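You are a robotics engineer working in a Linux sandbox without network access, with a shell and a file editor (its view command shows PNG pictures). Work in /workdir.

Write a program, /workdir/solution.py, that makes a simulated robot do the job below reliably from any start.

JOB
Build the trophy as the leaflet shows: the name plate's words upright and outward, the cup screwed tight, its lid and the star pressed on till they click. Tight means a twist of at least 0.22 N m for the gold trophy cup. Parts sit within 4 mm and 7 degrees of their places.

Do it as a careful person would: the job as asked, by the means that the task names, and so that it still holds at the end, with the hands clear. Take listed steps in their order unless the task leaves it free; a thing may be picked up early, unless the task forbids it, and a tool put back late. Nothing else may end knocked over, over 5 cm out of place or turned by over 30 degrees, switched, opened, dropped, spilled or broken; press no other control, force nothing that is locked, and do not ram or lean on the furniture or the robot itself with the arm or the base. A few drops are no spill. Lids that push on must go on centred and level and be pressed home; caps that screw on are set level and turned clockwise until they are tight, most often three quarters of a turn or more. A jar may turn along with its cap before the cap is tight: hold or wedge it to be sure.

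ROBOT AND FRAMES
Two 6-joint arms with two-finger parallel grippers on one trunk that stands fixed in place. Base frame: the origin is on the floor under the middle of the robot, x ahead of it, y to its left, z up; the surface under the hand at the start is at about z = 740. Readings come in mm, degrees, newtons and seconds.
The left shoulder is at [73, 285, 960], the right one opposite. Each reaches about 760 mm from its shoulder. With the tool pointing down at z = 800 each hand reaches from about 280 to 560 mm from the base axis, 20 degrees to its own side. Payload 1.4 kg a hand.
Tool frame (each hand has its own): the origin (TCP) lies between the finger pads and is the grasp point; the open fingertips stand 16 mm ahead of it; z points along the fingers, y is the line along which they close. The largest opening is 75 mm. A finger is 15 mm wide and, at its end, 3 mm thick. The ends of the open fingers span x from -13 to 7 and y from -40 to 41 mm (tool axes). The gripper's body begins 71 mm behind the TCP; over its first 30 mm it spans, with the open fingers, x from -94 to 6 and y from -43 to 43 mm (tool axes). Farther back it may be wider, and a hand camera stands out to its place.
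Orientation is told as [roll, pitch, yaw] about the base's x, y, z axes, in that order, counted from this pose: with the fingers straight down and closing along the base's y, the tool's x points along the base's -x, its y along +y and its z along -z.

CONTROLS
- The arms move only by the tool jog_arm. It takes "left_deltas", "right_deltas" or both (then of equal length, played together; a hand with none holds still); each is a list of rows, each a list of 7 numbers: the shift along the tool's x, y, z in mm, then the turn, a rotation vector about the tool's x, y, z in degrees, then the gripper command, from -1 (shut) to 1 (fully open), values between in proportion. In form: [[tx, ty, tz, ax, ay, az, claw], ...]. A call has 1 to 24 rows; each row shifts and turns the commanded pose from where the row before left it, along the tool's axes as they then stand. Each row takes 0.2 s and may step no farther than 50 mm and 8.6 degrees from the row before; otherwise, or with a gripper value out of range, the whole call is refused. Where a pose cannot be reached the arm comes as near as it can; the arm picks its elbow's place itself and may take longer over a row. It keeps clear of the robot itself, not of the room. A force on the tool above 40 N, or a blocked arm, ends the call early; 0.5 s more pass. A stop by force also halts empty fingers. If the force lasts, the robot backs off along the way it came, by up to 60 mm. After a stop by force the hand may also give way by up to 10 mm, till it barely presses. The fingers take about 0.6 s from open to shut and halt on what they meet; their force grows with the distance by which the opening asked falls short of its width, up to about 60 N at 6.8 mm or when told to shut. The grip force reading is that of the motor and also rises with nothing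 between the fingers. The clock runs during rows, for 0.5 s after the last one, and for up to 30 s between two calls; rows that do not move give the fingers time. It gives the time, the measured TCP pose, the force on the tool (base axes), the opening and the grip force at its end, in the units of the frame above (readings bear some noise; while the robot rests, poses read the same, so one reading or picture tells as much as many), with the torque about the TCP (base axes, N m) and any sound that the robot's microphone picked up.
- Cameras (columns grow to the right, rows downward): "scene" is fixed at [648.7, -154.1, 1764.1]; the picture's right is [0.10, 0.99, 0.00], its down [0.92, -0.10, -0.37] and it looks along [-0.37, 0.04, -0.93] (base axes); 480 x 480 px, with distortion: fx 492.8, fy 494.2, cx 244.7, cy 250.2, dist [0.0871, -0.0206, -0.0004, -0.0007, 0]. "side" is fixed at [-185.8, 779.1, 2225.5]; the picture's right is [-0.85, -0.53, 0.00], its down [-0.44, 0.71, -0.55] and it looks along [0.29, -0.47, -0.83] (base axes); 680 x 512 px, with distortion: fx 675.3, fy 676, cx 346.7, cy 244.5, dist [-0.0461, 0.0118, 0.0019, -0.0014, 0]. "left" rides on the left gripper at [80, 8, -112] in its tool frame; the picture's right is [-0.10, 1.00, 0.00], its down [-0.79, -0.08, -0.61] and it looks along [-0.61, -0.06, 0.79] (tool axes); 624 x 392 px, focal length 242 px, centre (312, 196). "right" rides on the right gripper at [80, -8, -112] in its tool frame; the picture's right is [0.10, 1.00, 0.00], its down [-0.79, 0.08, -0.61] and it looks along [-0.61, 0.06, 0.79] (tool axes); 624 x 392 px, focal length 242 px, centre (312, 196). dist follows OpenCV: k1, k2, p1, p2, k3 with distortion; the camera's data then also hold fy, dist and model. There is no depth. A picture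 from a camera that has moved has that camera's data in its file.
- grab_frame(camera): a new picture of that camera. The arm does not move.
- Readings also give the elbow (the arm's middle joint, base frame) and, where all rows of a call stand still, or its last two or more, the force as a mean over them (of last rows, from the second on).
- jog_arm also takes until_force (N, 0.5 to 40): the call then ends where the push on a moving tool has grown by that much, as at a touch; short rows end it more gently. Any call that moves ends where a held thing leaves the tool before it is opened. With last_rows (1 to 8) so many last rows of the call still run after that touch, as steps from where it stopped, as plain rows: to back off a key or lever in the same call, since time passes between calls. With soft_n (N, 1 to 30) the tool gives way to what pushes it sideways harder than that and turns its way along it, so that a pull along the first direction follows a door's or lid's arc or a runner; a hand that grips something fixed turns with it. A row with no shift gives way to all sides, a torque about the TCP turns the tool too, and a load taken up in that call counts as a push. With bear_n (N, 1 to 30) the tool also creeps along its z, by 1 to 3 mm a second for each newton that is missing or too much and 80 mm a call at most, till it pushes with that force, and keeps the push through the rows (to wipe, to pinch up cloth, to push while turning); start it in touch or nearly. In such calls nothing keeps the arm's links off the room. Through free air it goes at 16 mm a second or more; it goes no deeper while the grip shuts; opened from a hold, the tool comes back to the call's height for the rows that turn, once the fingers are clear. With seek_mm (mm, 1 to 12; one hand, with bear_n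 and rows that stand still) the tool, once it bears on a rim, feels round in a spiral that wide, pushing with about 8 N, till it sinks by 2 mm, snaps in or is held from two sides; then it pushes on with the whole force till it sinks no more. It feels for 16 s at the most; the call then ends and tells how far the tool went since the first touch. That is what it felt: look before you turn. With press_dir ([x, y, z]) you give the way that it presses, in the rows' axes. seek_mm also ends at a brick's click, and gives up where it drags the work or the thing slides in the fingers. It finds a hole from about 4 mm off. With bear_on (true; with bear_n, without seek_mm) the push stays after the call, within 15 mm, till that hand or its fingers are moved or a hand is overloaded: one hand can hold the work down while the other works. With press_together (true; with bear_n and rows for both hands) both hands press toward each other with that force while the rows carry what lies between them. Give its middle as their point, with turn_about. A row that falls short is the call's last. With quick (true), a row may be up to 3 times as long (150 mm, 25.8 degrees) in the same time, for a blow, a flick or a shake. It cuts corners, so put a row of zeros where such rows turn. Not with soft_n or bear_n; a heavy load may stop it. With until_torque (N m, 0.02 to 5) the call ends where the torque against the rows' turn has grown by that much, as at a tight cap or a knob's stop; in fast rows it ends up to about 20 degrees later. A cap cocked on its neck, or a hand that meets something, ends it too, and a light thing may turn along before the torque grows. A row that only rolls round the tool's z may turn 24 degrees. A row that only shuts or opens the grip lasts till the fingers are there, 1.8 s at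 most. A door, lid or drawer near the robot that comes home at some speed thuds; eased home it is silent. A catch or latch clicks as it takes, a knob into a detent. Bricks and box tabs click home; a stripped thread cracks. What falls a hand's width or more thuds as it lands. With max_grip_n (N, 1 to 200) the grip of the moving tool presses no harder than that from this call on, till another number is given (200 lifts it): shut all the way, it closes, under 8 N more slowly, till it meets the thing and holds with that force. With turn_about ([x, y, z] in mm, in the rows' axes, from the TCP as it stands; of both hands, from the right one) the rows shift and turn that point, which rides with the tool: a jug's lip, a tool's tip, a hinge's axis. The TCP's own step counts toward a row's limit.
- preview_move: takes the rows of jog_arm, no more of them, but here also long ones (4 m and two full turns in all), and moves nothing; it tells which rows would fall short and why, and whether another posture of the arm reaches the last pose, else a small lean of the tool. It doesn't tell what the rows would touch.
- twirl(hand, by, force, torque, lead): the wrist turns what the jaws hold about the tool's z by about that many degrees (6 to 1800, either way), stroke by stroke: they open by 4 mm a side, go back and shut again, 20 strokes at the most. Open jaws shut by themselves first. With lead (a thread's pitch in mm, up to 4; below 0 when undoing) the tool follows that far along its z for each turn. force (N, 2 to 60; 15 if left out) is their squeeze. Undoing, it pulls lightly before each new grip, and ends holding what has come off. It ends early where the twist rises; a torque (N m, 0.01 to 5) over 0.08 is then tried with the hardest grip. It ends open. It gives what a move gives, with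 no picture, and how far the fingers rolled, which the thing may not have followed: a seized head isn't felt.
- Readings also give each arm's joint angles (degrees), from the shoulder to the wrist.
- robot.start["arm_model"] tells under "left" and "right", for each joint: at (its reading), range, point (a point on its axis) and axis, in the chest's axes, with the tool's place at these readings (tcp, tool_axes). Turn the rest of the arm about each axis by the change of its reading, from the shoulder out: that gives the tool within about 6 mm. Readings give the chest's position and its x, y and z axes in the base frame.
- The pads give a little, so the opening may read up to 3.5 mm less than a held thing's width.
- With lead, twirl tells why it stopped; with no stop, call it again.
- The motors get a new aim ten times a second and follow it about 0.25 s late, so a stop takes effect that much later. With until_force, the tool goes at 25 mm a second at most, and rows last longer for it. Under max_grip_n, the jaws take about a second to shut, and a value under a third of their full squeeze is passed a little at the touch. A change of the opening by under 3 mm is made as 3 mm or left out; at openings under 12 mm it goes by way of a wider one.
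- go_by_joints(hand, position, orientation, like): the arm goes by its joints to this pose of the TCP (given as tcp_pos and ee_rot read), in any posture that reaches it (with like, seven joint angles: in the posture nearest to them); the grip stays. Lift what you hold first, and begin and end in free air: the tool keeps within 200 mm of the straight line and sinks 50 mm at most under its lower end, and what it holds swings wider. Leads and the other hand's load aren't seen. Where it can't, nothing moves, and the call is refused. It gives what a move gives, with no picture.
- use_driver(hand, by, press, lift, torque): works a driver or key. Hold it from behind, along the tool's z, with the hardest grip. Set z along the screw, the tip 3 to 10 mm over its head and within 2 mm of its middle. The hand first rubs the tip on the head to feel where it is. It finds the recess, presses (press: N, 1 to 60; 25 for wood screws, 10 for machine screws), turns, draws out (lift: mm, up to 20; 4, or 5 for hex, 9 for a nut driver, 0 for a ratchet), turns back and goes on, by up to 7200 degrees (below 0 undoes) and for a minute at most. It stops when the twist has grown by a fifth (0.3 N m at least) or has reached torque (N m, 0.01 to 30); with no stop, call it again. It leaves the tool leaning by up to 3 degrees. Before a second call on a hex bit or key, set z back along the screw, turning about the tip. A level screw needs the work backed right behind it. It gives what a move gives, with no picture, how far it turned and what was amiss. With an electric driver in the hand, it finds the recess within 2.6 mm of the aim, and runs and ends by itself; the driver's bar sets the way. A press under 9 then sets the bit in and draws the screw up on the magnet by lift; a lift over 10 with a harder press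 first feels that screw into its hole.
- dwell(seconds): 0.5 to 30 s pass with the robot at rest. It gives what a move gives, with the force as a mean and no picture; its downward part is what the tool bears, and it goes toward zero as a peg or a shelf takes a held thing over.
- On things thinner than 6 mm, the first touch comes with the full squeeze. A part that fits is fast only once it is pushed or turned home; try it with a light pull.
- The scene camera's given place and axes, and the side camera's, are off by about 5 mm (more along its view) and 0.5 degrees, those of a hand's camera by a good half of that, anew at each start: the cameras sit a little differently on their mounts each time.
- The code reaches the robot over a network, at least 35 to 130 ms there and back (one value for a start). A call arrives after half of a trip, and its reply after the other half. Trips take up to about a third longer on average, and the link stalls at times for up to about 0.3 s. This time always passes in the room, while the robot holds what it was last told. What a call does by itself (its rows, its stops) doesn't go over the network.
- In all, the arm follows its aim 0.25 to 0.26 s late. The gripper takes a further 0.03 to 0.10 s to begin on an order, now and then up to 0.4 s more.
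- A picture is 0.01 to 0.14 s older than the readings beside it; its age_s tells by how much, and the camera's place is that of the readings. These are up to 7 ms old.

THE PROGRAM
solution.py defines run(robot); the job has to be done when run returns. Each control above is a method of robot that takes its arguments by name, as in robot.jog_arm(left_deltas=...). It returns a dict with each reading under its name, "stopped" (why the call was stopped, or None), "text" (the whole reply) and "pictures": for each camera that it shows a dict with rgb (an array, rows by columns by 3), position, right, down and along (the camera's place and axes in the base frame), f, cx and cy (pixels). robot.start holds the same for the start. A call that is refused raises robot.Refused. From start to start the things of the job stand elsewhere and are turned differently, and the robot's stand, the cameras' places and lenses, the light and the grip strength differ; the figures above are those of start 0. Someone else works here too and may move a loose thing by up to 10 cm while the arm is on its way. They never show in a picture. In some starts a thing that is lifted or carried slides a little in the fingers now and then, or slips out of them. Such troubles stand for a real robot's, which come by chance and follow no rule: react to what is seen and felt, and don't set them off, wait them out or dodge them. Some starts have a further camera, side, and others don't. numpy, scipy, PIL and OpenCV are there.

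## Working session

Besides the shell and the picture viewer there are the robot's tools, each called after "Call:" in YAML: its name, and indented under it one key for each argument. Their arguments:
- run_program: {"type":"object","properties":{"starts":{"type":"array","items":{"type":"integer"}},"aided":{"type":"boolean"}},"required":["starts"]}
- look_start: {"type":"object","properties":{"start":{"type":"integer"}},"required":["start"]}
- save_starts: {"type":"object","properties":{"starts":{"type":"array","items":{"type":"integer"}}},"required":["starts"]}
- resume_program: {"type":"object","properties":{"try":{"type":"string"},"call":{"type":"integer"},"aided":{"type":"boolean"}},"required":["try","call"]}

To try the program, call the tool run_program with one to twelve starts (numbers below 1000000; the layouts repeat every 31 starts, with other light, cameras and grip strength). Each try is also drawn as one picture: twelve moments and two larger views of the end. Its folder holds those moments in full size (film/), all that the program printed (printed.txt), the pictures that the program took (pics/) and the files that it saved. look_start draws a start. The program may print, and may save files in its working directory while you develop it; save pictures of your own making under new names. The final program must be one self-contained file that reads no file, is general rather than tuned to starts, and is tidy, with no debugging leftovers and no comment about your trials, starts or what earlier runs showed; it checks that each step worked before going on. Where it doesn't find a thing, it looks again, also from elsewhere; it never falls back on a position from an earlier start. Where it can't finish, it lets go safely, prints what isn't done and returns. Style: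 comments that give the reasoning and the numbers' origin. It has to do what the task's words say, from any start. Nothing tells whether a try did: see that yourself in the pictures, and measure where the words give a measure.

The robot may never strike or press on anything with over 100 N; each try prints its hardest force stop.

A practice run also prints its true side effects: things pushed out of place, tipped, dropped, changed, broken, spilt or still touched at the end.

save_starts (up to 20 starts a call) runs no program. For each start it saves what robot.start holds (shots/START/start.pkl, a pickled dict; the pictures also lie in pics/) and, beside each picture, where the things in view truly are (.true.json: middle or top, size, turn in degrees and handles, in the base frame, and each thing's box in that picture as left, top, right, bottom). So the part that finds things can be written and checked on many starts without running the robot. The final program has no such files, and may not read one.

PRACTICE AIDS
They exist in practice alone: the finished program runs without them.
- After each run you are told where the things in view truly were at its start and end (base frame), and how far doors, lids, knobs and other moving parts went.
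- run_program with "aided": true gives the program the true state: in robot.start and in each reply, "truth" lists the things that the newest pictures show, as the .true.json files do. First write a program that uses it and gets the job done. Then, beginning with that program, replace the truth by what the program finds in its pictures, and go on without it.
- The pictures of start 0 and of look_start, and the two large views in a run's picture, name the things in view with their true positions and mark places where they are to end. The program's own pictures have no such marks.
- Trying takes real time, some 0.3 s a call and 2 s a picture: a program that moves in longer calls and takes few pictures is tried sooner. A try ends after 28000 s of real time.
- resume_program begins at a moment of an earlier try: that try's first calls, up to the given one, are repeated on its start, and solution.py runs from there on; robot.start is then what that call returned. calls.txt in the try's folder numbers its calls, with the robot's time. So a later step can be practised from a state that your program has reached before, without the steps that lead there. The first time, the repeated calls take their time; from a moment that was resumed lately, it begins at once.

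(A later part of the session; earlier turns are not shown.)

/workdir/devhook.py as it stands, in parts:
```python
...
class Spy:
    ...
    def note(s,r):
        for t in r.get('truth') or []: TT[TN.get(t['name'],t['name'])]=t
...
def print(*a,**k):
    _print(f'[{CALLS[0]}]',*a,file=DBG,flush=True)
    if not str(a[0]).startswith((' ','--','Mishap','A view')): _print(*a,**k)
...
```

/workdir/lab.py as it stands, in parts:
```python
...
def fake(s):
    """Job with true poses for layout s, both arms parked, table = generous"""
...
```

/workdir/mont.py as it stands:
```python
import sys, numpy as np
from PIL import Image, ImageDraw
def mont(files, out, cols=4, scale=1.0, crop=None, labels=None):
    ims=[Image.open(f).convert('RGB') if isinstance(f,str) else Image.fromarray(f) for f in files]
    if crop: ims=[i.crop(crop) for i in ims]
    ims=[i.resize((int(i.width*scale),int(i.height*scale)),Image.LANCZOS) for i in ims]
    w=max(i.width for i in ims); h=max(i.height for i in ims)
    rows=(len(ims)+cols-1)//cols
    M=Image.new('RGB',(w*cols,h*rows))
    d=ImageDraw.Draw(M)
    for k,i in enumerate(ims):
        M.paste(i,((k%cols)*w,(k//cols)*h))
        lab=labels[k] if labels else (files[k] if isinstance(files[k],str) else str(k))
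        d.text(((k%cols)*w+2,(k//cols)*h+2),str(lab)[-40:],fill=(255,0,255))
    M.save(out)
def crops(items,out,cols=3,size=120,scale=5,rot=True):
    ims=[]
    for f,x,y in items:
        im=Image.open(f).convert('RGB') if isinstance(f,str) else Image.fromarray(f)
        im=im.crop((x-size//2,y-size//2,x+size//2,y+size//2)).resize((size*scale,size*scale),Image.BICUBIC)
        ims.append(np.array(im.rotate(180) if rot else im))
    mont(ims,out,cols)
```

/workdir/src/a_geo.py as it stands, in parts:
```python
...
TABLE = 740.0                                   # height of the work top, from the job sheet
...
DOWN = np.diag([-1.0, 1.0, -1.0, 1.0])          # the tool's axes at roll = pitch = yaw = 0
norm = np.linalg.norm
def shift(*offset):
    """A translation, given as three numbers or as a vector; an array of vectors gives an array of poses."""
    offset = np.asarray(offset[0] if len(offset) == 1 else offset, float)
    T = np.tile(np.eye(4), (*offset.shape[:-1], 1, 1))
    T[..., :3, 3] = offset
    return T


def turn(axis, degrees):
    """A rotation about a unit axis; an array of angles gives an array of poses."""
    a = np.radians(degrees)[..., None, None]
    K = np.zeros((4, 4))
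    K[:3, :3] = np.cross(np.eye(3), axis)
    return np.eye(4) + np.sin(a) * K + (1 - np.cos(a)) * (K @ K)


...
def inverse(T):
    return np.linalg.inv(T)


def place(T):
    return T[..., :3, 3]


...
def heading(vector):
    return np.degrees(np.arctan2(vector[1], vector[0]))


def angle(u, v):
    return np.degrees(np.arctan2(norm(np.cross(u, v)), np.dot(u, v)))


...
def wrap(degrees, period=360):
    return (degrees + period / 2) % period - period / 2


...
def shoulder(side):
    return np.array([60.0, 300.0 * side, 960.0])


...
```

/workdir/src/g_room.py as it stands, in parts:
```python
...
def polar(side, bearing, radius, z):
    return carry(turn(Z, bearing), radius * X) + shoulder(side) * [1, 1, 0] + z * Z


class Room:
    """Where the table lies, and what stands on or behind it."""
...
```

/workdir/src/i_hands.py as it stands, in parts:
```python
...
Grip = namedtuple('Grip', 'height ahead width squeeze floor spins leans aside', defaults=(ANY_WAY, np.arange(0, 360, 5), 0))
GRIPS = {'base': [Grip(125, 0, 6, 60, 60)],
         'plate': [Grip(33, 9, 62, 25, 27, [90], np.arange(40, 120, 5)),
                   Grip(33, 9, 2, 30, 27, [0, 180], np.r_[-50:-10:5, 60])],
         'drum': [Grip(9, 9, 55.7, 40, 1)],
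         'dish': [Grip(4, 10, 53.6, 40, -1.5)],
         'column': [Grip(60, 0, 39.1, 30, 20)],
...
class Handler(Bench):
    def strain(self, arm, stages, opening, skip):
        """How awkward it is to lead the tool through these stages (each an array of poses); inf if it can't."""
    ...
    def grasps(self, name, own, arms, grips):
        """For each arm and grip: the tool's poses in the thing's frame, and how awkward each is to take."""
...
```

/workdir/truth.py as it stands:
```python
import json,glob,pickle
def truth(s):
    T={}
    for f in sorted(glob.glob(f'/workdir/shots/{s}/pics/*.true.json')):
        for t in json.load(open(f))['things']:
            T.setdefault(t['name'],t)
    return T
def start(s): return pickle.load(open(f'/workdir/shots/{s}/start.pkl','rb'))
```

```bash
cd /workdir && head -c 29000 src/j_job.py
```

```text
# ---------------------------------------------------------------------------------------------
# The job.
# ---------------------------------------------------------------------------------------------

def swivel(hold):
    """The angle from the fingers' direction to a held part's downward axis, toward the camera's side."""
    return np.degrees(np.arctan2(-hold[0, 2], -hold[2, 2]))


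class Job(Handler):
    def near_arm(self):
        return min(self.arms, key=self.radius)

    def radius(self, arm):
        return norm((place(self.poses['base']) - shoulder(arm.side))[:2])

    def site_prices(self, spots):
        """How ill each spot suits the building: cup, lid and star need an upright tool high over it."""
        prices = []
        for arm in self.arms:
            radius = norm((spots - shoulder(arm.side))[:, :2], axis=1)
            far = sum(norm((place(T) - shoulder(arm.side))[:2]) > 570 for name, T in self.poses.items() if name in ROUND)
            prices.append(((radius - 285) / 35) ** 2 + 0.7 * far)
        return np.min(prices, 0)

    def plate_plan(self):
        return self.plan('plate', self.poses['base'][None] @ SEATS['plate'], rises=(0, 45), skip=('base',))

    def site_for_plate(self):
        """A pose for the base in which the plate can be brought to its holder, if possible on a good site."""
        here = self.poses['base']
        spots, spare = self.free_spots('base', 66)
        # Should the base be shifted while one hand holds the plate, the other has to be able to reach it.
        farthest = np.max([norm((spots - shoulder(arm.side))[:, :2], axis=1) for arm in self.arms], 0)
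        prices = np.minimum(self.site_prices(spots), 12) + (np.maximum(90 - spare, 0) / 30) ** 2 + \
            np.minimum((np.maximum(farthest - 520, 0) / 25) ** 2, 20)
        try:
            for patience in range(20):
                self.note('base', None)
                wish = self.plan('plate', all_ways(spots, SEATS['plate']), np.repeat(prices, len(ANY_WAY)), (0, 45))
                if wish is None:
                    break
                site = wish.target @ inverse(SEATS['plate'])
                self.note('base', site)
                fitting = self.plate_plan()
                self.note('base', here)
                moving = self.plan('base', site @ turn(Z, ANY_WAY))
                if fitting and moving and fitting.cost < wish.cost + 2 and moving.cost < 4 + patience:
                    return site
                prices[norm(spots - place(site), axis=1) < 70] += 5
        finally:
            self.note('base', here)
        return None

    def turn_base_for_plate(self):
        """Moves and turns the base, unless the plate can easily be put in as it stands."""
        plan = self.plate_plan()
        if plan and plan.cost < (8 if plan.arm.held else 5) and norm(place(plan.target) - shoulder(plan.arm.side)) < 560:
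            return
        site = self.site_for_plate()
        for _ in range(0 if site is None else 2):
            self.move('base', site @ turn(Z, ANY_WAY), 30 * (ANY_WAY > 0))
            if norm(rotvec(site @ inverse(self.poses['base']))) < 10:
                break

    def ensure_site(self):
        """Moves the base, while its rod is still bare, to where an arm can finish the trophy."""
        for _ in range(3):
            if 220 < self.radius(self.near_arm()) < 345:
                return
            spots, spare = self.free_spots('base', 66)
            prices = self.site_prices(spots) + (np.maximum(70 - spare, 0) / 30) ** 2
            self.move('base', all_ways(spots), np.repeat(prices, len(ANY_WAY)))

    # --- Feeling a part in ---------------------------------------------------------------------

    def lead(self, arm, *poses, pace=2):
        """Leads the held part through these poses; where it can't follow, it presses with 0.5 N a mm."""
        arm.line(*(pose @ inverse(arm.hold) for pose in poses), pace=pace, free=False)

    def present(self, arm, pose):
        """Brings the held part's underside as exactly as can be to that pose, in free air."""
        arm.settle(pose @ inverse(arm.hold), place(arm.hold))

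    def slot_plate(self, arm, seat, side):
        """Feeds the plate into its slot, first the lower corner on that side. Tells whether it went in.

        The slot has well under a mm of play, but its back is the block's face, which stands from
        18 mm (the rails' tops) to 25 mm over the seat: each corner in turn is leant on that.
        """
        corner = np.array([31.0 * side, 1, 0])

        def pose(out, back, up, dip, lead):
            return seat @ shift(side * out, back, up) @ about(corner, turn(Z, side * lead) @ turn(Y, side * dip) @ turn(X, 1.5))

        def reached():
            return (carry(inverse(seat) @ arm.pose @ arm.hold, corner) - corner) * [side, 1, 1]

        self.present(arm, pose(-2.5, -4, 21.5, 6, 2))
        print('    before', reached())  #DBG
        self.lead(arm, pose(-2.5, 2.5, 21.5, 6, 2))
        face = reached()[1]
        print('    leant', reached(), arm.force)  #DBG
        # Down the face, then along it till the corner meets the end of the slot.
        self.lead(arm, pose(-2.5, face + 1.5, 21, 6, 2), pose(-2.5, face + 1.5, 14.5, 6, 2), pose(5, face + 1.5, 14.5, 6, 2))
        end = reached()[0]
        print('    corner', reached(), arm.force)  #DBG
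        self.lead(arm, pose(end + 1, face + 1, 14.5, 6, 2), pose(end + 1, face + 1, 14.5, 6, -2), pose(end, face + 1, 8, 2, -1.5))
        print('    both', reached(), arm.force)  #DBG
        if place(inverse(seat) @ arm.pose @ arm.hold)[2] > 13.5:
            self.lead(arm, pose(0, face, 28, 2, 0), pace=4)
            return False
        self.lead(arm, seat @ shift(*reached()[:2] * [side, 1], 0), pace=3)
        print('    home', reached(), arm.force)  #DBG
        return True

    def insert_plate(self):
        self.turn_base_for_plate()
        mark('base')  #DBG
        plan = self.plate_plan()
        if plan is None:
            raise Trouble('there is no way to bring the plate to its holder')
        arm = plan.arm
        self.fetch('plate', plan)
        self.travel(arm, shift(45 * Z) @ self.poses['base'] @ SEATS['plate'] @ inverse(arm.hold))
        mark('hover')  #DBG
        for side in (1, -1) * 3:
            self.present(arm, self.locate(arm, 'base') @ SEATS['plate'] @ shift(0, -5, 30))
            if self.slot_plate(arm, self.locate(arm, 'base') @ SEATS['plate'], side):
                return self.release(arm, SEATS['plate'])
        raise Trouble('the plate does not go into its holder')

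    def release(self, arm, seat):
        """Lets go of the held part on the trophy, and checks that it has come to that seat."""
        name, self.lost_at = arm.held, place(self.poses['base'])
        self.let_go(arm, max(self.top('base'), carry(arm.pose @ arm.hold, MODELS[name].points)[:, 2].max()))
        if not self.seated(self.observe(arm), name, seat):
            raise Trouble(f'the {name} is not seen on its seat')
        self.build(name, seat)

    def find_hole(self, arm, entry, play=1.1):
        """Taps the held part down lightly here and there round the entry pose, till it sinks in.

        play: by how much it may miss and still go in. Returns the pose at which it entered.
        """
        def offset():
            return place(arm.pose @ arm.hold) - place(entry)

        def tap(aim, level):
            self.present(arm, shift(*aim, level + 4.5) @ entry)
            before = offset()
            self.lead(arm, shift(*aim, level - 4.5) @ entry, pace=2.5)
            print('    tap', aim, before, offset(), arm.force)  #DBG
            return before, offset()

        # A first tap beside the hole tells the height at which the part is stopped.
        level = tap(5 * arm.pose[:2, 1], 0)[1][2] - 0.5
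        # A picture errs mostly along its line of sight, so that height also tells where the hole is;
        # what is left is mostly within 1.5 mm, but at times 3 mm.
        sight = place(entry) - place(arm.rig.camera(arm.q))
        grid = np.moveaxis(np.mgrid[-6:6.01:0.25, -6:6.01:0.25], 0, -1)
        odds, drift = (1 + (norm(grid - 0.8 * level * sight[:2] / sight[2], axis=2) / 2.2) ** 2) ** -1.5, np.zeros(2)
        for _ in range(24):
            aim = grid[np.unravel_index(cv2.GaussianBlur(odds, (0, 0), 2 * play).argmax(), odds.shape)] - drift
            before, touch = tap(aim, level)
            middle = (before + touch)[:2] / 2
            if touch[2] < level - 1.3:
                self.lead(arm, shift(*middle, level - 7) @ entry)
                print('    deeper', offset(), arm.force)  #DBG
                if offset()[2] < level - 3:
                    return shift(*middle, level) @ entry
            level += 0.4 * (touch[2] - level)
            drift += 0.3 * (touch[:2] - aim - drift)
            for spot in (middle, touch[:2]):
                odds *= 1 - 0.5 * np.exp(-(norm(grid - spot, axis=2) / play) ** 2)
        raise Trouble(f'the {arm.held} does not go in')

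    def lower(self, arm, entry, way):
        """Leads the held part that far down from the entry pose, in stages, and works it past what it catches on."""
        def depth():
            return (place(entry) - place(arm.pose @ arm.hold))[2]

        while depth() < way - 3.2:
            goal = min(depth() + np.clip(depth(), 7, 16), way)
            for aside in np.array([(0, 0), (1, 0), (-1, 0), (0, 1), (0, -1), (2, 2), (-2, -2), (2, -2), (-2, 2)]) * 1.5:
                self.lead(arm, shift(*aside, -goal - 1) @ entry, pace=5)
                print('    lower', aside, goal, place(arm.pose @ arm.hold) - place(entry), arm.force)  #DBG
                if depth() > goal - 3.2:
                    break
            else:
                raise Trouble(f'the {arm.held} is caught on the way down')

    def bring(self, name, height, lean, spins=ANY_WAY):
        """Fetches a part, by way of a nearer spot if need be, and holds it over the trophy."""
        for _ in range(4):
            # Farther out than 430 mm an arm stops too unsurely to find a hole.
            arms = [arm for arm in self.arms if arm is self.near_arm() or self.radius(arm) < 430]
            entries = self.poses['base'] @ shift(height * Z) @ turn(Z, np.array(spins))
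            plan = self.plan(name, entries, rises=(0, 25, -10), skip=('base', 'rod'), lean=lean, arms=arms)
            if plan:
                break
            self.relay(name)
        else:
            raise Trouble(f'the {name} cannot be brought to the trophy')
        arm = plan.arm
        print('  bring', name, arm.name, round(plan.cost, 1), round(angle(plan.tool[:3, 2], -Z)), round(self.radius(arm)))  #DBG
        self.fetch(name, plan)
        self.travel(arm, shift(25 * Z) @ plan.target @ inverse(arm.hold))
        entry = inverse(self.poses['base']) @ plan.target
        self.present(arm, shift(10 * Z) @ self.over(arm, entry))
        return arm, self.over(arm, entry)

    def over(self, arm, entry):
        """A pose given in the base's frame, placed by a fresh picture of the trophy."""
        point = carry(self.locate(arm, 'base'), place(entry))
        return at(point, self.poses['base'] @ entry)

    def relay(self, name):
        """Moves a part to where the arm at the trophy has it at hand."""
        near = self.near_arm()
        spots, spare = self.free_spots(name, 32)
        prices = ((norm((spots - shoulder(near.side))[:, :2], axis=1) - 400) / 50) ** 2 + (np.maximum(80 - spare, 0) / 20) ** 2
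        self.move(name, all_ways(spots, resting(name)), np.repeat(prices, len(ANY_WAY)))

    def thread(self, name):
        arm, entry = self.bring(name, ROD_TIP, 25)
        mark('over ' + name)  #DBG
        if name == 'column':
            # It is wide enough to go over the rod unaided, but has to find the dish, whose rim is 8 mm high.
            rim = SEATS[name][2, 3] + 8
            self.lead(arm, shift((rim + 10 - ROD_TIP) * Z) @ entry, pace=8)
            entry, way = self.find_hole(arm, at(carry(self.locate(arm, 'base'), rim * Z), entry), 1.3), 8
        else:
            # Down the rod to the seat, or till the rod's tip is 8 mm from the palm.
            entry = self.find_hole(arm, entry)
            tool = entry @ inverse(arm.hold)
            way = min(ROD_TIP - SEATS[name][2, 3], (carry(inverse(tool), place(entry))[2] + 63) / -tool[2, 2])
        self.lower(arm, entry, way)
        self.release(arm, SEATS[name])

    # --- The cup, its lid and the star ---------------------------------------------------------

    def place_cup(self):
        arm, entry = self.bring('cup', ROD_TIP, 25)
        mark('over cup')  #DBG
        self.find_hole(arm, entry)
        self.release(arm, self.seat('cup'))

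    def best_stroke(self):
        """The arm, and the tool's poses in the cup's frame, for the longest clockwise turn up to 180 degrees."""
        cup = self.poses['base'] @ self.built['cup']
        tools = tools_for(GRIPS['cup'][0]._replace(spins=np.arange(0, -360, -10), leans=np.zeros(1)), cup)
        best = (-np.inf,)
        for arm in self.arms:
            cost = self.strain(arm, [tools, shift(3 * Z) @ tools], 75, ('base', 'rod'))
            for first, length in itertools.product(range(36), range(5, 20)):
                span = (first + np.arange(length)) % 36
                best = max(best, ((3 - cost[span]).sum(), arm, inverse(cup) @ tools[span]), key=lambda option: option[0])
        if len(best) == 1:
            raise Trouble('the cup is out of reach for turning')
        return best[1:]

    def screw_cup(self):
        """Turns the cup, stroke by stroke, till the twist is well over 0.22 N m.

        The base would turn along at 0.15 N m, so the hand bears down on it meanwhile. It then slips
        at about 0.5 N m, which also keeps the thread from being forced.
        """
        arm, tools = self.best_stroke()
        self.use(arm)
        arm.open(75)
        self.travel(arm, backed(self.poses['base'] @ self.built['cup'] @ tools[0], self.top('base')))
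        twists, turned, press, base = [], 0, 12, self.poses['base']
        while turned < 360 * (THREAD + 3):
            cup = self.take_cup(arm, at(place(self.locate(arm, 'base')), base), tools[0])
            for first in range(0, len(tools) - 1, 3):
                arm.push = -press * Z
                arm.line(*cup @ tools[first:first + 4], pace=12, free=False)
                turned += 10 * len(tools[first + 1:first + 4])
                twists.append(arm.read('torque')[2])
                rise = min(twists[-2:]) - np.median(twists[:12])
                press = 18 if rise > 0.08 or turned > 360 * (THREAD - 1) else press
                print('    twist', turned, twists[-1], round((arm.command - arm.motors)[5], 1), arm.force, place(arm.pose) - place(cup @ tools[min(first + 3, len(tools) - 1)]))  #DBG
                if rise > 0.3:
                    break
            arm.press(0)
            arm.open(75)
            self.built['cup'] = shift(max(THREAD - turned / 360, 0) * Z) @ SEATS['cup']
            if rise > 0.3:
                return self.let_go(arm, self.top('base'))
            arm.line(*cup @ tools[::-1], pace=15)
        raise Trouble('the cup does not come tight')

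    def press_home(self, arm, name):
        """Bears down harder and harder till the click is heard."""
        for newtons in range(10, 56, 5):
            if 'snap' not in arm.heard:
                arm.press(newtons)
                print('    press', newtons, arm.force, place(arm.pose), arm.heard)  #DBG
        arm.press(0)
        if 'snap' not in arm.heard:
            raise Trouble(f'the {name} does not click')
        self.clicked.add(name)

    def fit_lid(self):
        self.face_arm(self.near_arm())
        arm, entry = self.bring('lid', SEATS['lid'][2, 3] + 6, 15)
        mark('over lid')  #DBG
        arm.heard = ''
        self.find_hole(arm, entry)
        self.press_home(arm, 'lid')
        self.release(arm, SEATS['lid'])

    def face_arm(self, arm):
        """Turns the trophy by its cup, clockwise, till the plate faces the arm or away from it."""
        for _ in range(4):
            self.read_heading(arm)
            base = self.poses['base']
            degrees = (heading(base[:3, 1]) - heading(place(base) - shoulder(arm.side)) + 25) % 180 - 25
            if degrees < 25:
                return
            turner, tools = self.best_stroke()
            spare = max(len(tools) - round(degrees / 10) - 1, 0)
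            tools = tools[spare // 2:len(tools) - (spare + 1) // 2]
            self.use(turner)
            turner.open(75)
            self.travel(turner, backed(base @ self.built['cup'] @ tools[0], self.top('base')))
            cup = self.take_cup(turner, self.locate(turner, 'base'), tools[0])
            turner.line(*cup @ tools, pace=8, free=False)
            self.let_go(turner, self.top('base'))
        raise Trouble('the trophy does not turn')

    def take_cup(self, arm, base, tool):
        """Shuts the jaws on the cup's rim. Returns the cup's pose, at the height at which the hand has come to rest."""
        cup = base @ self.built['cup']
        arm.settle(cup @ tool)
        if abs(arm.shut(60) - GRIPS['cup'][0].width + 1) > 3:
            raise Trouble('the fingers did not close on the cup as they should')
        return shift((arm.pose - cup @ tool)[2, 3] * Z) @ cup

    def right_star(self, arm):
        """Takes the lying star by its side points, and swivels it between the pads to point along the fingers."""
        # The push on the peg will send the points toward the pads' far edge, so they start near the other.
        grip = GRIPS['star'][0]._replace(leans=np.array([60, 65]), ahead=8, aside=3.5)
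        for _ in range(3):
            spots, spare = self.free_spots('star', 45)
            out = spots - shoulder(arm.side)
            frames = shift(spots) @ turn(Z, heading(out.T))
            prices = ((norm(out[:, :2], axis=1) - 470) / 60) ** 2 + (np.maximum(60 - spare, 0) / 20) ** 2
            plan = self.plan('star', frames @ turn(Y, 5) @ turn(Z, 90), prices, arms=[arm], grips=[grip])
            if plan:
                break
            prices = ((norm(out[:, :2], axis=1) - 370) / 40) ** 2 + (np.maximum(100 - spare, 0) / 20) ** 2
            self.move('star', (frames[:, None] @ turn(Z, [15, 165]) @ STAR_LYING).reshape(-1, 4, 4), np.repeat(prices, 2))
        else:
            raise Trouble('the star cannot be taken')
        print('  vault', plan.cost, place(plan.target), angle(plan.tool[:3, 2], -Z))  #DBG
        self.fetch('star', plan)
        mark('fetched')  #DBG
        aim = 12
        for _ in range(5):
            if 8 < swivel(arm.hold) < 21:
                arm.shut(60)
                return
            self.vault(arm, place(plan.target), aim)
            aim = np.clip(aim + 14 - swivel(arm.hold), 5, 18)
        raise Trouble('the star does not swivel')

    def vault(self, arm, spot, wanted):
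        """Stands the star on its peg, eases the grip, and swings the hand over it till it has that swivel."""
        frame = shift(spot) @ turn(Z, heading(spot - shoulder(arm.side)))

        def tool(lean, slant):
            """The tool's pose when it leans outward by lean, and the star by slant."""
            return frame @ turn(Y, -slant) @ shift(arm.pads) @ turn(Y, slant - lean) @ DOWN @ shift(-carry(arm.hold, arm.pads))

        # The peg would slip at a slant of 17 degrees; at 12, the push helps to turn the star the right way.
        # The camera would meet the table at a lean of 61.
        helpful = 12 * np.sign(swivel(arm.hold) - wanted)
        lean = min(swivel(arm.hold) + helpful, 56)
        self.travel(arm, shift(20 * Z) @ tool(lean, lean - swivel(arm.hold)))
        self.observe(arm)
        slant = lean - swivel(arm.hold)
        arm.settle(shift(8 * Z) @ tool(lean, slant), tries=1)
        arm.line(shift(-2 * Z) @ tool(lean, slant), pace=3, free=False)
        arm.press(6)
        arm.shut(8)
        peg = carry(inverse(frame), place(arm.pose @ arm.hold))
        frame = frame @ shift(peg[0], 0, 0)
        print('    pressed', peg, swivel(arm.hold), carry(arm.hold, arm.pads), arm.hold[:3, 0], arm.force, arm.read('gripper_force'))  #DBG
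        arm.line(tool(lean, slant), *(tool(a, helpful) for a in np.linspace(lean, wanted + helpful, 9)), pace=4, free=False)
        # The hand trails under the load, so the slant that it has come to is read and made good.
        end = tool(wanted + helpful, helpful)
        lag = carry(inverse(frame) @ arm.pose @ arm.hold, arm.pads) - carry(inverse(frame) @ end @ arm.hold, arm.pads)
        print('    swung', lag, arm.force)  #DBG
        arm.line(frame @ shift(-0.7 * lag[0] * X) @ inverse(frame) @ end, pace=3, free=False)
        print('    trimmed', carry(inverse(frame) @ arm.pose @ arm.hold, arm.pads), arm.force)  #DBG
        arm.shut(GRIPS['star'][0].squeeze)
        arm.press(0)
        arm.hold = about(carry(arm.hold, arm.pads), turn(Y, wanted - swivel(arm.hold))) @ arm.hold
        arm.line(shift(30 * Z) @ arm.pose)
        self.observe(arm, 15)
        print('    swivel', swivel(arm.hold), carry(arm.hold, arm.pads), arm.hold[:3, 0], arm.opening)  #DBG

    def fit_star(self):
        arm = self.near_arm()
        self.face_arm(arm)
        self.right_star(arm)
        mark('righted')  #DBG
        arm, entry = self.bring('star', SEATS['star'][2, 3] + 8, 25, [0, 180])
        mark('over star')  #DBG
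        arm.heard = ''
        entry = self.find_hole(arm, entry, 1.5)
        self.press_home(arm, 'star')
        self.release(arm, at(place(SEATS['star']), inverse(self.poses['base']) @ entry))

    def attempt(self, part, step, *arguments):
        """Does a step; after a mishap it takes stock and, unless its part is in place by then, begins again."""
        for tries in range(8):
            try:
                if tries and self.poses:
                    self.recover()
                if part not in self.built:
                    step(*arguments)
                return
            except (Trouble, self.link.robot.Refused) as trouble:
                print(f'Mishap: {trouble}.')
                print(' ' + '>'.join(f.name for f in traceback.extract_tb(sys.exc_info()[2])[1:])); tr(self, *TT); mark('mishap')  #DBG
        raise Trouble('too many mishaps')

    def steps(self):
        """What the leaflet asks, in its order: (what is then done, the part that it adds, the step, its arguments)."""
        return [('kit found', None, self.survey),
                ('name plate put in', 'plate', self.insert_plate),
                ('base within reach', None, self.ensure_site),
                *((f'{name} put on', name, self.thread, name) for name in ('drum', 'dish', 'column', 'top', 'stem')),
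                ('cup put on', 'cup', self.place_cup),
                ('cup screwed tight', None, self.screw_cup),
                ('lid pressed on', 'lid', self.fit_lid),
                ('star pressed on', 'star', self.fit_star)]

    def stand_clear(self):
        """Sets down whatever is still held, and takes both hands away."""
        for arm in self.arms:
            for action in (self.retreat, lambda arm: arm.held and self.put_away(arm), self.park):
                try:
                    action(arm)
                except (Trouble, self.link.robot.Refused) as trouble:
                    print(f'Mishap: {trouble}.')
```

```bash
cd /workdir && tail -c +29001 src/j_job.py; cat src/z_run.py; cat build.py; cat ed.py; cat src/x7.py 2>/dev/null || cat x7.py
```

```text
def run(robot):
    job = Job(robot)
    steps = job.steps()
    try:
        while steps:
            job.attempt(*steps[0][1:])
            print(f'Done: {steps.pop(0)[0]}.')
    except Trouble as trouble:
        print(f'Giving up, {trouble}. Not done: {"; ".join(step[0] for step in steps)}.')
    finally:
        job.stand_clear()
# build.py EXPERIMENT [RUN CALL] [NAME=VALUE ...] -> dev solution ; build.py final
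import sys,glob,pickle,re
src=''.join(open(f).read() for f in sorted(glob.glob('/workdir/src/[a-y]_*.py')))
opts=[a for a in sys.argv if '=' in a]; argv=[a for a in sys.argv if '=' not in a]
if argv[1]=='final':
    src=''.join(l for l in (src+open('/workdir/src/z_run.py').read()).splitlines(True) if not l.rstrip().endswith('#DBG'))
else:
    st=pickle.dumps(pickle.load(open(f'/workdir/runs/{argv[2]}/log.pkl','rb'))['states'][int(argv[3])]) if len(argv)>2 else None
    src+=open('/workdir/devhook.py').read()+f'RESUME={st!r}\nSTOP=RECOVER=None\n'+''.join(o+'\n' for o in opts)+open(argv[1]).read()
compile(src,'solution.py','exec'); open('/workdir/solution.py','w').write(src)
class Ed:
    def __init__(s,f): s.f='/workdir/src/'+f if '/' not in f else f; s.s=open(s.f).read()
    def save(s): open(s.f,'w').write(s.s)
    def sub(s,a,b):
        assert s.s.count(a)==1,(a,s.s.count(a)); s.s=s.s.replace(a,b); s.save()
    def span(s,a,b,new):
        i=s.s.index(a); j=s.s.index(b,i) if b else len(s.s); s.s=s.s[:i]+new+s.s[j:]; s.save()
def experiment(b):
    done={'kit found':bool(RESUME),'base within reach':'drum' in b.built,'cup screwed tight':'cup' in b.built and b.built['cup'][2,3]<161}
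    try:
        if RESUME and RECOVER: b.recover()
        for what,*step in b.steps():
            if done.get(what) or step[0] in b.built: continue
            b.attempt(*step); mark(what)
            if what=='kit found': compare(b.poses)
            if what==STOP: return
        print('ALL DONE')
    finally:
        if not STOP: b.stand_clear(); tr(b,'base','plate','cup','lid','star')
```

```bash
cd /workdir && cat devhook.py; cat lab.py; cat summ.py; cat sh.py; ls tmp | head -80; ls runs | tail -15; df -h . | tail -1
```

```text
import sys, pickle, time, traceback
np.set_printoptions(precision=2,suppress=True,linewidth=170)
TN={'trophy base':'base','parts stand':'stand','white marble drum':'drum','gold column dish':'dish','blue column':'column','silver column top':'top','gold cup stem':'stem','gold trophy cup':'cup','gold cup lid':'lid','red star':'star','silver name plate':'plate'}
TT={}; LOG=[]; CALLS=[0]; B=[None]
class Spy:
    def __init__(s,robot): s.robot=robot; s.start=robot.start; s.Refused=robot.Refused; s.note(robot.start)
    def note(s,r):
        for t in r.get('truth') or []: TT[TN.get(t['name'],t['name'])]=t
    def __getattr__(s,k):
        def f(**kw):
            CALLS[0]+=1; r=getattr(s.robot,k)(**kw); s.note(r)
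            if k=='grab_frame':
                b=B[0]; arm=next((a for a in b.arms if a.name==kw['camera']),None)
                LOG.append(dict(call=CALLS[0],cam=kw['camera'],g=r,r=b.link.reply,q=arm.q if arm else None,held=arm.held if arm else None,hold=arm.hold if arm else None,poses=dict(b.poses),built=dict(b.built)))
            elif k!='preview_move':
                ex=[l for l in r['text'].split('\n') if l and 'joints allow a turn' not in l and not l.startswith(('left_','right_','chest','clock','stopped: None','stops'))]
                if ex: print('   call',CALLS[0],ex)
            return r
        return f
def compare(poses):
    A=[];Bb=[];N=[]
    for k,t in TT.items():
        if k in poses:
            m=MODELS['stand' if k=='rack' else k].middle; A.append(carry(poses[k],m)[:2]); Bb.append(t['centre'][:2]); N.append((k,t))
    if len(A)<2: return
    A=np.array(A);Bb=np.array(Bb); a,b=A-A.mean(0),Bb-Bb.mean(0); th=np.degrees(np.arctan2((a[:,0]*b[:,1]-a[:,1]*b[:,0]).sum(),(a*b).sum())); e=a@turn(Z,th)[:2,:2].T-b
    print('  frame',A.mean(0)-Bb.mean(0),round(th,2),'scale',round(100*(norm(a)/norm(b)-1),2),'missing',set(KIT)-set(poses)-{'rack'},' '.join(f"{k}:{norm(x):.1f}"+(f"/{wrap(heading(poses[k][:3,0])+th-t['yaw']):.0f}" if k in SYMMETRY else '') for (k,t),x in zip(N,e)))
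def state(b):
    return dict(poses=dict(b.poses),built=dict(b.built),clicked=set(b.clicked),lost=b.lost_at,maps=(b.room.walls,b.room.boards,b.room.table),arms=[{k:v for k,v in a.__dict__.items() if k not in('link','rig')}|dict(errors=a.rig.errors,mount=a.rig.mount) for a in b.arms],TT=dict(TT),call=CALLS[0])
def restore(b,st):
    b.built=st['built'] if isinstance(st['built'],dict) else {n:SEATS[n] for n in st['built']}; b.room.walls,b.room.boards,b.room.table=st['maps']; TT.update(st['TT']); CALLS[0]=st['call']; b.clicked=st.get('clicked',set()); b.lost_at=st.get('lost',b.lost_at)
    for a,d in zip(b.arms,st['arms']):
        d=dict(d); a.rig.errors=d.pop('errors'); a.rig.mount=d.pop('mount'); a.__dict__.update(d)
    for n,p in st['poses'].items(): b.note(n,p)
STATES={}
MOVES=[]
_follow=Arm.follow
def _traced(a,path,free=True,rest=1):
    q0,b0=a.q,a.bias.copy()
    try: _follow(a,path,free,rest)
    finally: MOVES.append(dict(call=CALLS[0],arm=a.name,q0=q0,path=np.array(path),free=free,bias=b0,cmd=a.command.copy(),trim=a.push.copy(),q=a.q,motors=a.motors,err=place(a.pose)-place(a.rig.tool(np.array(path[-1]))),F=a.force,held=a.held,who=traceback.extract_stack()[-2].name))
Arm.follow=_traced
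_print=print; DBG=open('dbg.txt','w')
def print(*a,**k):
    _print(f'[{CALLS[0]}]',*a,file=DBG,flush=True)
    if not str(a[0]).startswith((' ','--','Mishap','A view')): _print(*a,**k)
def mark(tag): STATES[CALLS[0]]=pickle.loads(pickle.dumps(state(B[0]))); print(f'-- {tag} call {CALLS[0]} clock {B[0].link.reply["clock"]} cpu {time.process_time():.0f}')
def run(robot):
    spy=Spy(robot); b=B[0]=(Job if 'Job' in globals() else Bench)(spy)
    try:
        if RESUME: restore(b,pickle.loads(RESUME))
        experiment(b)
    except Exception: print(' '+traceback.format_exc()); print('>'.join(f.name for f in traceback.extract_tb(sys.exc_info()[2])[1:]),repr(sys.exc_info()[1]))
    finally:
        pickle.dump(dict(log=LOG,moves=MOVES,states=STATES,end=state(b)),open('log.pkl','wb'))
def tr(b,*names):
    if not TT: return
    b.link.robot.grab_frame(camera='scene')
    print('  truth',' | '.join(f"{n} {TT[n]['centre']} y{TT[n]['yaw']:.0f} t{TT[n].get('tilt')}" for n in names if n in TT))
import pickle,sys,glob,time,os
for f in sorted(glob.glob('/workdir/src/[a-y]_*.py')): exec(compile(open(f).read(),f,'exec'))
from mont import mont,crops
from truth import truth,start
np.set_printoptions(precision=2,suppress=True,linewidth=170)
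PAL=np.array([[0,90,0],[200,200,200],[255,200,0],[255,0,0],[0,0,255],[0,0,0]],np.uint8)
def tcp(r,h): return shift(r[h+'_tcp_pos'])@twist(Rotation.from_euler('xyz',r[h+'_ee_rot'],degrees=True).as_rotvec(degrees=True))@DOWN
def overlay(view,items,scale=3,crop=None,gamma=.8):
    im=cv2.resize((255*(view.rgb/255)**gamma).astype(np.uint8),None,fx=scale,fy=scale,interpolation=cv2.INTER_CUBIC)
    for model,T in items:
        E=view.contour(model,T,view.cover)
        if not len(E): continue
        for u,w in zip((view.pixels(carry(T,E[:,:3]))+.5)*scale-.5,E[:,6]):
            x,y=int(round(u[0])),int(round(u[1])); im[max(y-(scale>3),0):y+1,max(x-(scale>3),0):x+1]=(255,0,255) if w>.6 else (0,255,255)
    if crop is not None:
        x,y,r=crop; x=np.clip(x,0,view.size[0]); y=np.clip(y,0,view.size[1]); im=np.pad(im,((r*scale,)*2,(r*scale,)*2,(0,0)))[int(y)*scale:(int(y)+2*r)*scale,int(x)*scale:(int(x)+2*r)*scale]
    return np.ascontiguousarray(im)
def load(run): return pickle.load(open(f'/workdir/runs/{run}/log.pkl','rb'))
SIDE={'left':1,'right':-1}
TN={'trophy base':'base','parts stand':'rack','white marble drum':'drum','gold column dish':'dish','blue column':'column','silver column top':'top','gold cup stem':'stem','gold trophy cup':'cup','gold cup lid':'lid','red star':'star','silver name plate':'plate'}
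def logview(e,rig=None,hue=None):
    h=e['hand']; v=View(e['g']['pictures'][h],hue); v.reading=solve_joints(SIDE[h],tcp(e['r'],h)); v.opening=e['r'][h+'_opening']; v.pose=tcp(e['r'],h)@MOUNTS[SIDE[h]]
    if rig is not None:
        v.pose=rig.camera(v.reading); v.cover=(fingers(v.opening,1)+PALM).moved(v.pose@inverse(rig.mount)); v.paint(v.cover,v.labels,colour=UNSEEN)
    return v
def compare(poses,T):
    A=[];B=[];N=[]
    for n,t in T.items():
        if TN.get(n) in poses:
            k=TN[n]; m=MODELS['stand' if k=='rack' else k].middle; A.append(carry(poses[k],m)[:2]); B.append(t['centre'][:2]); N.append((k,t))
    A=np.array(A);B=np.array(B); a,b=A-A.mean(0),B-B.mean(0); th=np.degrees(np.arctan2((a[:,0]*b[:,1]-a[:,1]*b[:,0]).sum(),(a*b).sum())); e=a@turn(Z,th)[:2,:2].T-b
    print('  frame',A.mean(0)-B.mean(0),round(th,2),'missing',set(KIT)-set(poses),' '.join(f"{k}:{norm(x):.1f}"+(f"/{wrap(heading(poses[k][:3,0])+th-t['yaw']):.0f}" if k in SYMMETRY else '') for (k,t),x in zip(N,e)))
def offline(D,pick):
    L=[e for e in D['log'] if e['hand'] in SIDE]; sv={}; sc=View(D['start']['pictures']['scene']); marks=sc.on_level(small_blobs(sc),TABLE+12)
    for h in SIDE:
        es=pick([e for e in L if e['hand']==h]); rig=Rig(SIDE[h]); vs=[logview(e) for e in es]; hue=np.median([v.table_hue for v in vs],0); rig.hue=hue
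        rig.measure_mount(vs[:5]); sv[rig]=[logview(e,rig,hue) for e in es]; align_roughly(rig,sv[rig],marks); print(h,len(es),len(marks),place(rig.mount),rig.errors)
    t=time.time(); poses=identify([v.posed(rig.camera(v.reading)) for rig in sv for v in sv[rig]],KIT); print('identify',time.time()-t)
    T={t['name']:t for t in D['start']['truth']}
    for e in D['log']: T.update({t['name']:t for t in e['g']['truth']})
    compare(poses,T); t=time.time(); pics=calibrate(sv,poses); print('calibrate',time.time()-t,sum(len(p[2]) for p in pics)); compare(poses,T)
    for rig in sv: print(rig.errors)
    return sv,poses,pics
def getcal(s):
    cal,poses=pickle.load(open(f'/workdir/tmp/cal{s}.pkl','rb')); rigs={}
    for s,e,m,hue in cal: r=Rig(s); r.errors[:len(e)]=e; r.mount,r.hue=m,hue; rigs[s]=r
    return rigs,poses
class FakeRobot:
    class Refused(Exception): pass
    def __init__(s,start): s.start=start
def fake(s):
    """Job with true poses for layout s, both arms parked, table = generous"""
    b=Job(FakeRobot(start(s))); T={TN[k]:v for k,v in truth(s).items() if k in TN}
    for k,t in T.items():
        if k=='plate': continue
        P=shift(*t['centre'][:2],TABLE)@turn(Z,t['yaw'])
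        b.enter({k:P@STAR_LYING if k=='star' else P})
    for a in b.arms:
        H=facing(a.side, polar(a.side, 22*a.side, 270, 1070), 25); a.link.reply=dict(a.link.reply); b.link.reply[a.name+'_tcp_pos']=place(H); b.link.reply[a.name+'_ee_rot']=Rotation.from_matrix((H@inverse(DOWN))[:3,:3]).as_euler('xyz',degrees=True)
    st=start(s); vs=[View(st['pictures']['scene'])]*2
    b.room.chart(vs)
    return b,T
def saved(run,call=None):
    D=load(run); st=D['states'][call] if call else D['end']; s=int(run.split('start')[1]); b=Job(FakeRobot(start(s%31)))
    b.built=st['built'] if isinstance(st['built'],dict) else {n:SEATS[n] for n in st['built']}; b.room.walls,b.room.boards,b.room.table=st['maps']
    for a,d in zip(b.arms,st['arms']):
        d=dict(d); a.rig.errors=d.pop('errors'); a.rig.mount=d.pop('mount'); a.__dict__.update(d)
        H=chain(a.side,a.command)[0]; b.link.reply=dict(b.link.reply); b.link.reply[a.name+'_tcp_pos']=place(H); b.link.reply[a.name+'_ee_rot']=Rotation.from_matrix((H@inverse(DOWN))[:3,:3]).as_euler('xyz',degrees=True)
    for n,p in st['poses'].items(): b.note(n,p)
    return b,D
def chartim(b,k=3):
    r=b.room; im=np.zeros((110,180,3),np.uint8); im[...,1]=np.clip(r.table*.5+80*(r.table>0),0,255); im[...,0]=200*(r.walls<0); im[...,2]=255*(r.boards<0)
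    im=cv2.resize(im,None,fx=k,fy=k,interpolation=cv2.INTER_NEAREST)
    for n,ps in r.posts.items():
        for x,y,rad,top in ps: cv2.circle(im,(int((y+905)/10*k),int((x+5)/10*k)),int(rad/10*k),(255,255,255),1)
    for s in (1,-1): cv2.circle(im,(int((300*s+905)/10*k),6*k),30*k,(128,128,128),1)
    return im[:90*k,10*k:170*k].copy()
def lview(b,e):
    """View of a log entry, posed by the run's final calibration"""
    arm=next(a for a in b.arms if a.name==e['cam']); v=View(e['g']['pictures'][e['cam']],arm.table_hue); v.reading=e['q']; v.pose=arm.rig.camera(e['q'])
    v.cover=(fingers(e['r'][arm.name+'_opening'],1)+PALM).moved(v.pose@inverse(arm.rig.mount)); v.paint(v.cover,v.labels,colour=UNSEEN); v.tool=v.pose@inverse(arm.rig.mount); v.arm=arm
    return v
def hands(D): return [e for e in D['log'] if e['cam']!='scene']
import sys,glob,re
for d in sorted(sum((glob.glob(f'/workdir/runs/{p}_start*') for p in sys.argv[1:]),[]),key=lambda d:(d.split('_start')[0],int(d.split('start')[1]))):
    L=open(d+'/dbg.txt').read().split('\n'); out=[]; taps=low=0
    for l in L:
        m=re.match(r'\[(\d+)\] (.*)',l)
        if not m: continue
        c,t=m.groups(); w=t.split()
        if not w: continue
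        if w[0]=='tap': taps+=1
        elif w[0]=='lower' and not re.match(r'\s*lower \[-?0\. +-?0\.\]',t): low+=1
        elif w[0]=='move': out.append(f'mv-{w[1]}{w[2][0]}')
        elif w[0]=='before': taps+=1
        elif w[0]=='Mishap:': out.append(f'\n   !{c} {t[8:90]}')
        elif t.startswith('A view'): out.append('noview')
        elif w[0]=='--' and w[1] not in('over','base','hover','fetched','righted','mishap'):
            out.append(f"{w[1] if w[1]!='cup' or w[2]!='screwed' else 'screw'}@{c}"+(f'/{taps}t' if taps else '')+(f'/{low}w' if low else '')); taps=low=0
        elif 'ALL DONE' in t or 'Error' in t or 'Giving' in t: out.append(t[:150])
    print(d.split('/')[-1],' '.join(out))
# sh.py RUN FROM TO [regex to keep] : compact debug listing
import sys,re
run,a,b=sys.argv[1],int(sys.argv[2]),int(sys.argv[3]); pat=sys.argv[4] if len(sys.argv)>4 else '.'; part=sys.argv[5].split(',') if len(sys.argv)>5 else []
for l in open(f'/workdir/runs/{run}/dbg.txt'):
    m=re.match(r'\[(\d+)\] (.*)',l)
    if not m or not a<=int(m[1])<=b or re.match(r'\s*(call \d|-- mishap)',m[2]): continue
    t=m[2].strip()
    if t.startswith('truth'):
        t=' '.join(p.strip() for p in t[6:].split('|') if p.split()[0] in part)
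        if not t: continue
        t='truth '+t.replace('.0','')
    elif not re.search(pat,t): continue
    t=re.sub(r'(-?\d+\.\d{3,})',lambda k:f'{float(k[1]):.1f}',t); t=re.sub(r'\[([-\d. e+]+)\]',lambda k:'['+' '.join(f'{float(x):.1f}'.rstrip('0').rstrip('.').replace('-0','0') if abs(float(x))<.05 else f'{float(x):.1f}'.rstrip('0').rstrip('.') for x in k[1].split())+']',t)
    print(m[1],re.sub(' +',' ',t).replace('the commanded pose is now the measured one','')[:170])
a.png
b.png
ba0.pkl
ba11.pkl
ba4.pkl
c.png
cal.pkl
cal0.pkl
cal11.pkl
cal4.pkl
crop.py
cup.png
d.png
dish.png
e.png
e1.py
fing.py
fing2.py
foot.py
fr.pkl
fr.py
fr2.py
holdpics.py
k.py
m.png
mv.py
o.png
o.txt
o1
o1.png
o2
pics.py
rel.py
relp.py
s1.py
s2.py
shelf.py
slotpic.py
src_041
src_046
star.png
t1.py
t2.py
t3.py
t4.py
t5.py
t6.py
t7.py
taps.py
v.py
v2.py
v3.py
v4.py
046_start3
046_start4
046_start5
046_start6
047_start3
048_start10
048_start11
048_start12
048_start13
048_start14
048_start15
048_start16
048_start7
048_start8
048_start9
/dev/vda        252G  6.4G   75G   8% /
```

```bash
cd /workdir && cp -r src tmp/src_048 && python summ.py 048 | cut -c1-260 | head -70
cat > tmp/w1.py <<'E'
import sys; sys.path.insert(0,'/workdir')
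from lab import *
b,T=fake(0)
for n in list(b.poses): b.note(n,None)
b.room.walls=b.room.boards=np.full(Room.CELLS,999.)
arm=b.arms[1]
g=Grip(35.9,5,36.1,25,0,[90,270],np.arange(-30,31,5))
pad=shift(0.45*g.ahead-4,0,g.ahead)
tools=(shift(0,0,g.height)@turn(Z,g.spins)[:,None]@turn(Y,-g.leans)@DOWN@inverse(pad)).reshape(-1,4,4); L=np.tile(g.leans,2)
for r in range(200,441,20):
    row=[]
    for h in range(0,91,15):
        p=polar(arm.side,30,r,TABLE+242); E=shift(p)@turn(Z,30+90+h)
        ends=E@tools
        c=b.strain(arm,[shift(z*Z)@ends for z in (0,25,-10)]+[ends@shift(-50*Z)],60,())+(L/25)**2
        row.append(f'{c.min():5.1f}/{L[c.argmin()]:3d}')
    print(r,' '.join(row))
E
python tmp/w1.py
```

```text
048_start7 kit@55 mv-baser 
   !143 the plate is not seen on its seat. name@172/4t mv-druml drum@228/2t dish@263/2t/1w column@303/5t 
   !335 the top is not seen on its seat. top@354/2t stem@388/2t mv-cupr 
   !445 the cup is not seen on its seat. cup@461/5t screw@606 
   !676 the trophy does not turn. 
   !760 the trophy does not turn. 
   !846 the trophy does not turn. lid@955/2t 
   !1034 the trophy does not turn. mv-starr 
   !1094 the right arm stopped: stopped in row 7 (right hand): the held thing left the tool 
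   !1189 the trophy does not turn. 
   !1284 the trophy does not turn. 
   !1377 the trophy does not turn. mv-starr 
   !1446 there is no way to move the star. 
   !1532 the trophy does not turn. mv-starr 
   !1581 the right arm stopped: stopped in row 10 (right hand): the held thing left the too
048_start8 kit@55 mv-baser name@105/1t drum@141/2t dish@177/2t mv-columnl column@233/3t top@267/2t stem@300/2t cup@343/6t screw@485 
   !508 the base is not where it was. 
   !635 the lid does not go in. mv-lidr lid@695/27t star@748/2t ALL DONE
048_start9 kit@55 mv-basel name@108/1t mv-baser drum@173/5t dish@250/13t mv-columnl column@306/3t top@336/2t stem@368/2t cup@404/4t screw@550 mv-lidr 
   !628 the fingers did not close on the lid as they should. mv-lidr lid@703/2t mv-starl 
   !760 there is no way to move the star. 
   !781 there is no way to move the star. 
   !798 there is no way to move the star. 
   !815 there is no way to move the star. 
   !832 there is no way to move the star. 
   !849 there is no way to move the star. 
   !866 there is no way to move the star. 
   !883 there is no way to move the star. 
   !887 there is no way to move the star.
048_start10 kit@55 mv-baser name@105/1t mv-baser drum@159/2t dish@192/2t mv-columnl column@245/3t 
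   !248 the top is not where it was. top@300/3t mv-steml stem@353/2t/1w mv-cupl cup@404/3t screw@552 lid@610/2t mv-starl 
   !662 the right arm stopped: stopped in row 6 (right hand): the held thing left the tool mv-starl 
   !730 the right arm stopped: stopped in row 5 (right hand): the held thing left the tool 
   !771 the star is not where it was. 
   !792 the star is not where it was. 
   !813 the star is not where it was. 
   !835 the star is not where it was. 
   !856 the star is not where it was. 
   !878 the star is not where it was.
048_start11 kit@55 mv-baser name@103/1t drum@145/2t/5w dish@177/2t mv-columnl column@228/2t top@263/3t stem@293/2t cup@339/7t screw@484 
   !506 the base is not where it was. 
   !523 the base is not where it was. mv-lidl lid@591/2t mv-starl 
   !646 the right arm cannot reach that far. 
   !672 the right arm stopped: stopped in row 3 (right hand): the held thing left the tool mv-starr 
   !750 the right arm stopped: stopped in row 9 (right hand): the held thing left the tool mv-starr 
   !851 the right arm stopped: stopped in row 17 (right hand): the held thing left the too mv-starr 
   !916 the right arm cannot reach that far. 
   !946 the star is not in the fingers as it should be. 
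   !958 the star is not in the fingers as it should be. 
   !976 the star is not in the fingers as it should be. 
   !981 there is no way to move the star.
048_start12 kit@55 mv-baser name@108/1t drum@146/2t dish@181/2t mv-columnl 
   !219 the column is not in the fingers as it should be. 
   !346 the column does not go in. 
   !476 the column does not go in. 
   !601 the column does not go in. 
   !726 the column does not go in. 
   !846 the column does not go in. 
   !968 the column does not go in. 
   !1094 the column does not go in. mv-columnr 
   !1102 the right arm stopped: stopped in row 10 (right hand): the held thing left the too
048_start13 kit@55 mv-basel name@103/1t mv-druml drum@155/2t dish@192/2t mv-columnr column@245/3t top@277/2t stem@309/2t cup@337/3t screw@469 lid@523/2t 
   !529 there is no way to move the star. 
   !547 there is no way to move the star. 
   !563 there is no way to move the star. 
   !577 there is no way to move the star. 
   !591 there is no way to move the star. 
   !604 there is no way to move the star. 
   !618 there is no way to move the star. 
   !632 there is no way to move the star.
200   1.4/ 30   1.7/ 30   3.5/ 30   8.6/ 30   inf/-30   inf/-30   inf/-30
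220   1.1/ 25   1.5/ 25   2.4/ 30   6.2/ 30   inf/-30   inf/-30   inf/-30
240   1.0/ 25   1.1/ 25   2.0/ 30   4.6/ 30   inf/-30   inf/-30   inf/-30
260   1.0/ 25   1.1/ 25   1.7/ 25   3.7/ 30   inf/-30   inf/-30   inf/-30
280   0.9/ 20   1.1/ 25   1.5/ 25   3.1/ 30   8.9/ 30   inf/-30   inf/-30
300   0.8/ 20   1.1/ 20   1.4/ 25   2.7/ 30   8.2/ 30   inf/-30   inf/-30
320   0.8/ 20   1.0/ 20   1.4/ 25   2.6/ 30   7.6/-30   inf/-30   inf/-30
340   0.8/ 20   1.1/ 25   1.3/ 25   2.5/ 30   7.0/-30   inf/-30   inf/-30
360   1.0/ 20   1.1/ 25   1.4/ 25   2.5/ 30   6.7/-30   inf/-30   inf/-30
380   1.0/ 25   1.1/ 25   1.4/ 25   2.6/ 30   6.7/-30   inf/-30   inf/-30
400   1.0/ 25   1.1/ 25   1.5/ 25   2.8/ 30   7.0/-30   inf/-30   inf/-30
420   1.0/ 25   1.1/ 25   1.9/ 30   3.2/ 30   7.7/-30   inf/-30   inf/-30
440   1.0/ 25   1.2/ 25   1.9/ 30   4.4/ 30   8.9/-30   inf/-30   inf/-30
```

```bash
cd /workdir && cat > tmp/w2.py <<'E'
import sys; sys.path.insert(0,'/workdir')
from lab import *
edge,face=GRIPS['plate']
for s in range(31):
    b,T=fake(s); P=b.poses['plate']; out=[]
    for g,nm in ((edge,'edge'),(edge._replace(spins=[270],leans=np.arange(-120,-35,5)),'edgeflip'),(edge._replace(spins=[90,270],leans=np.arange(-60,61,5)),'edgeany'),(face._replace(leans=np.arange(-60,61,5)),'face')):
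        for arm,grip,tools,tk in b.grasps('plate',('plate','stand'),b.arms,[g]):
            if len(tk): k=tk.argmin(); out.append(f'{nm}-{arm.name[0]} {tk[k]:.1f}/{angle(tools[k][:3,2],-Z):.0f}')
    a=min(b.arms,key=lambda a:norm(place(P)-shoulder(a.side)))
    print(s,round(norm((place(P)-shoulder(a.side))[:2])),'faces',round(wrap(heading(-P[:3,1])-heading(shoulder(a.side)-place(P)))),' '.join(out))
E
python tmp/w2.py
```

```text
0 455 faces 22 edge-l 0.4/40 edge-r 1.5/40 edgeany-l 0.1/0 edgeany-r 1.0/30 face-l 0.6/5 face-r 0.8/30
1 508 faces -3 
2 482 faces 0 edge-l 0.0/40 edge-r 8.1/55 edgeflip-r 8.9/40 edgeany-l 0.0/5 edgeany-r 8.1/55 face-l 1.1/5Traceback (most recent call last):
  File "/workdir/tmp/w2.py", line 5, in <module>
    b,T=fake(s); P=b.poses['plate']; out=[]
                   ~~~~~~~^^^^^^^^^
KeyError: 'plate'
```

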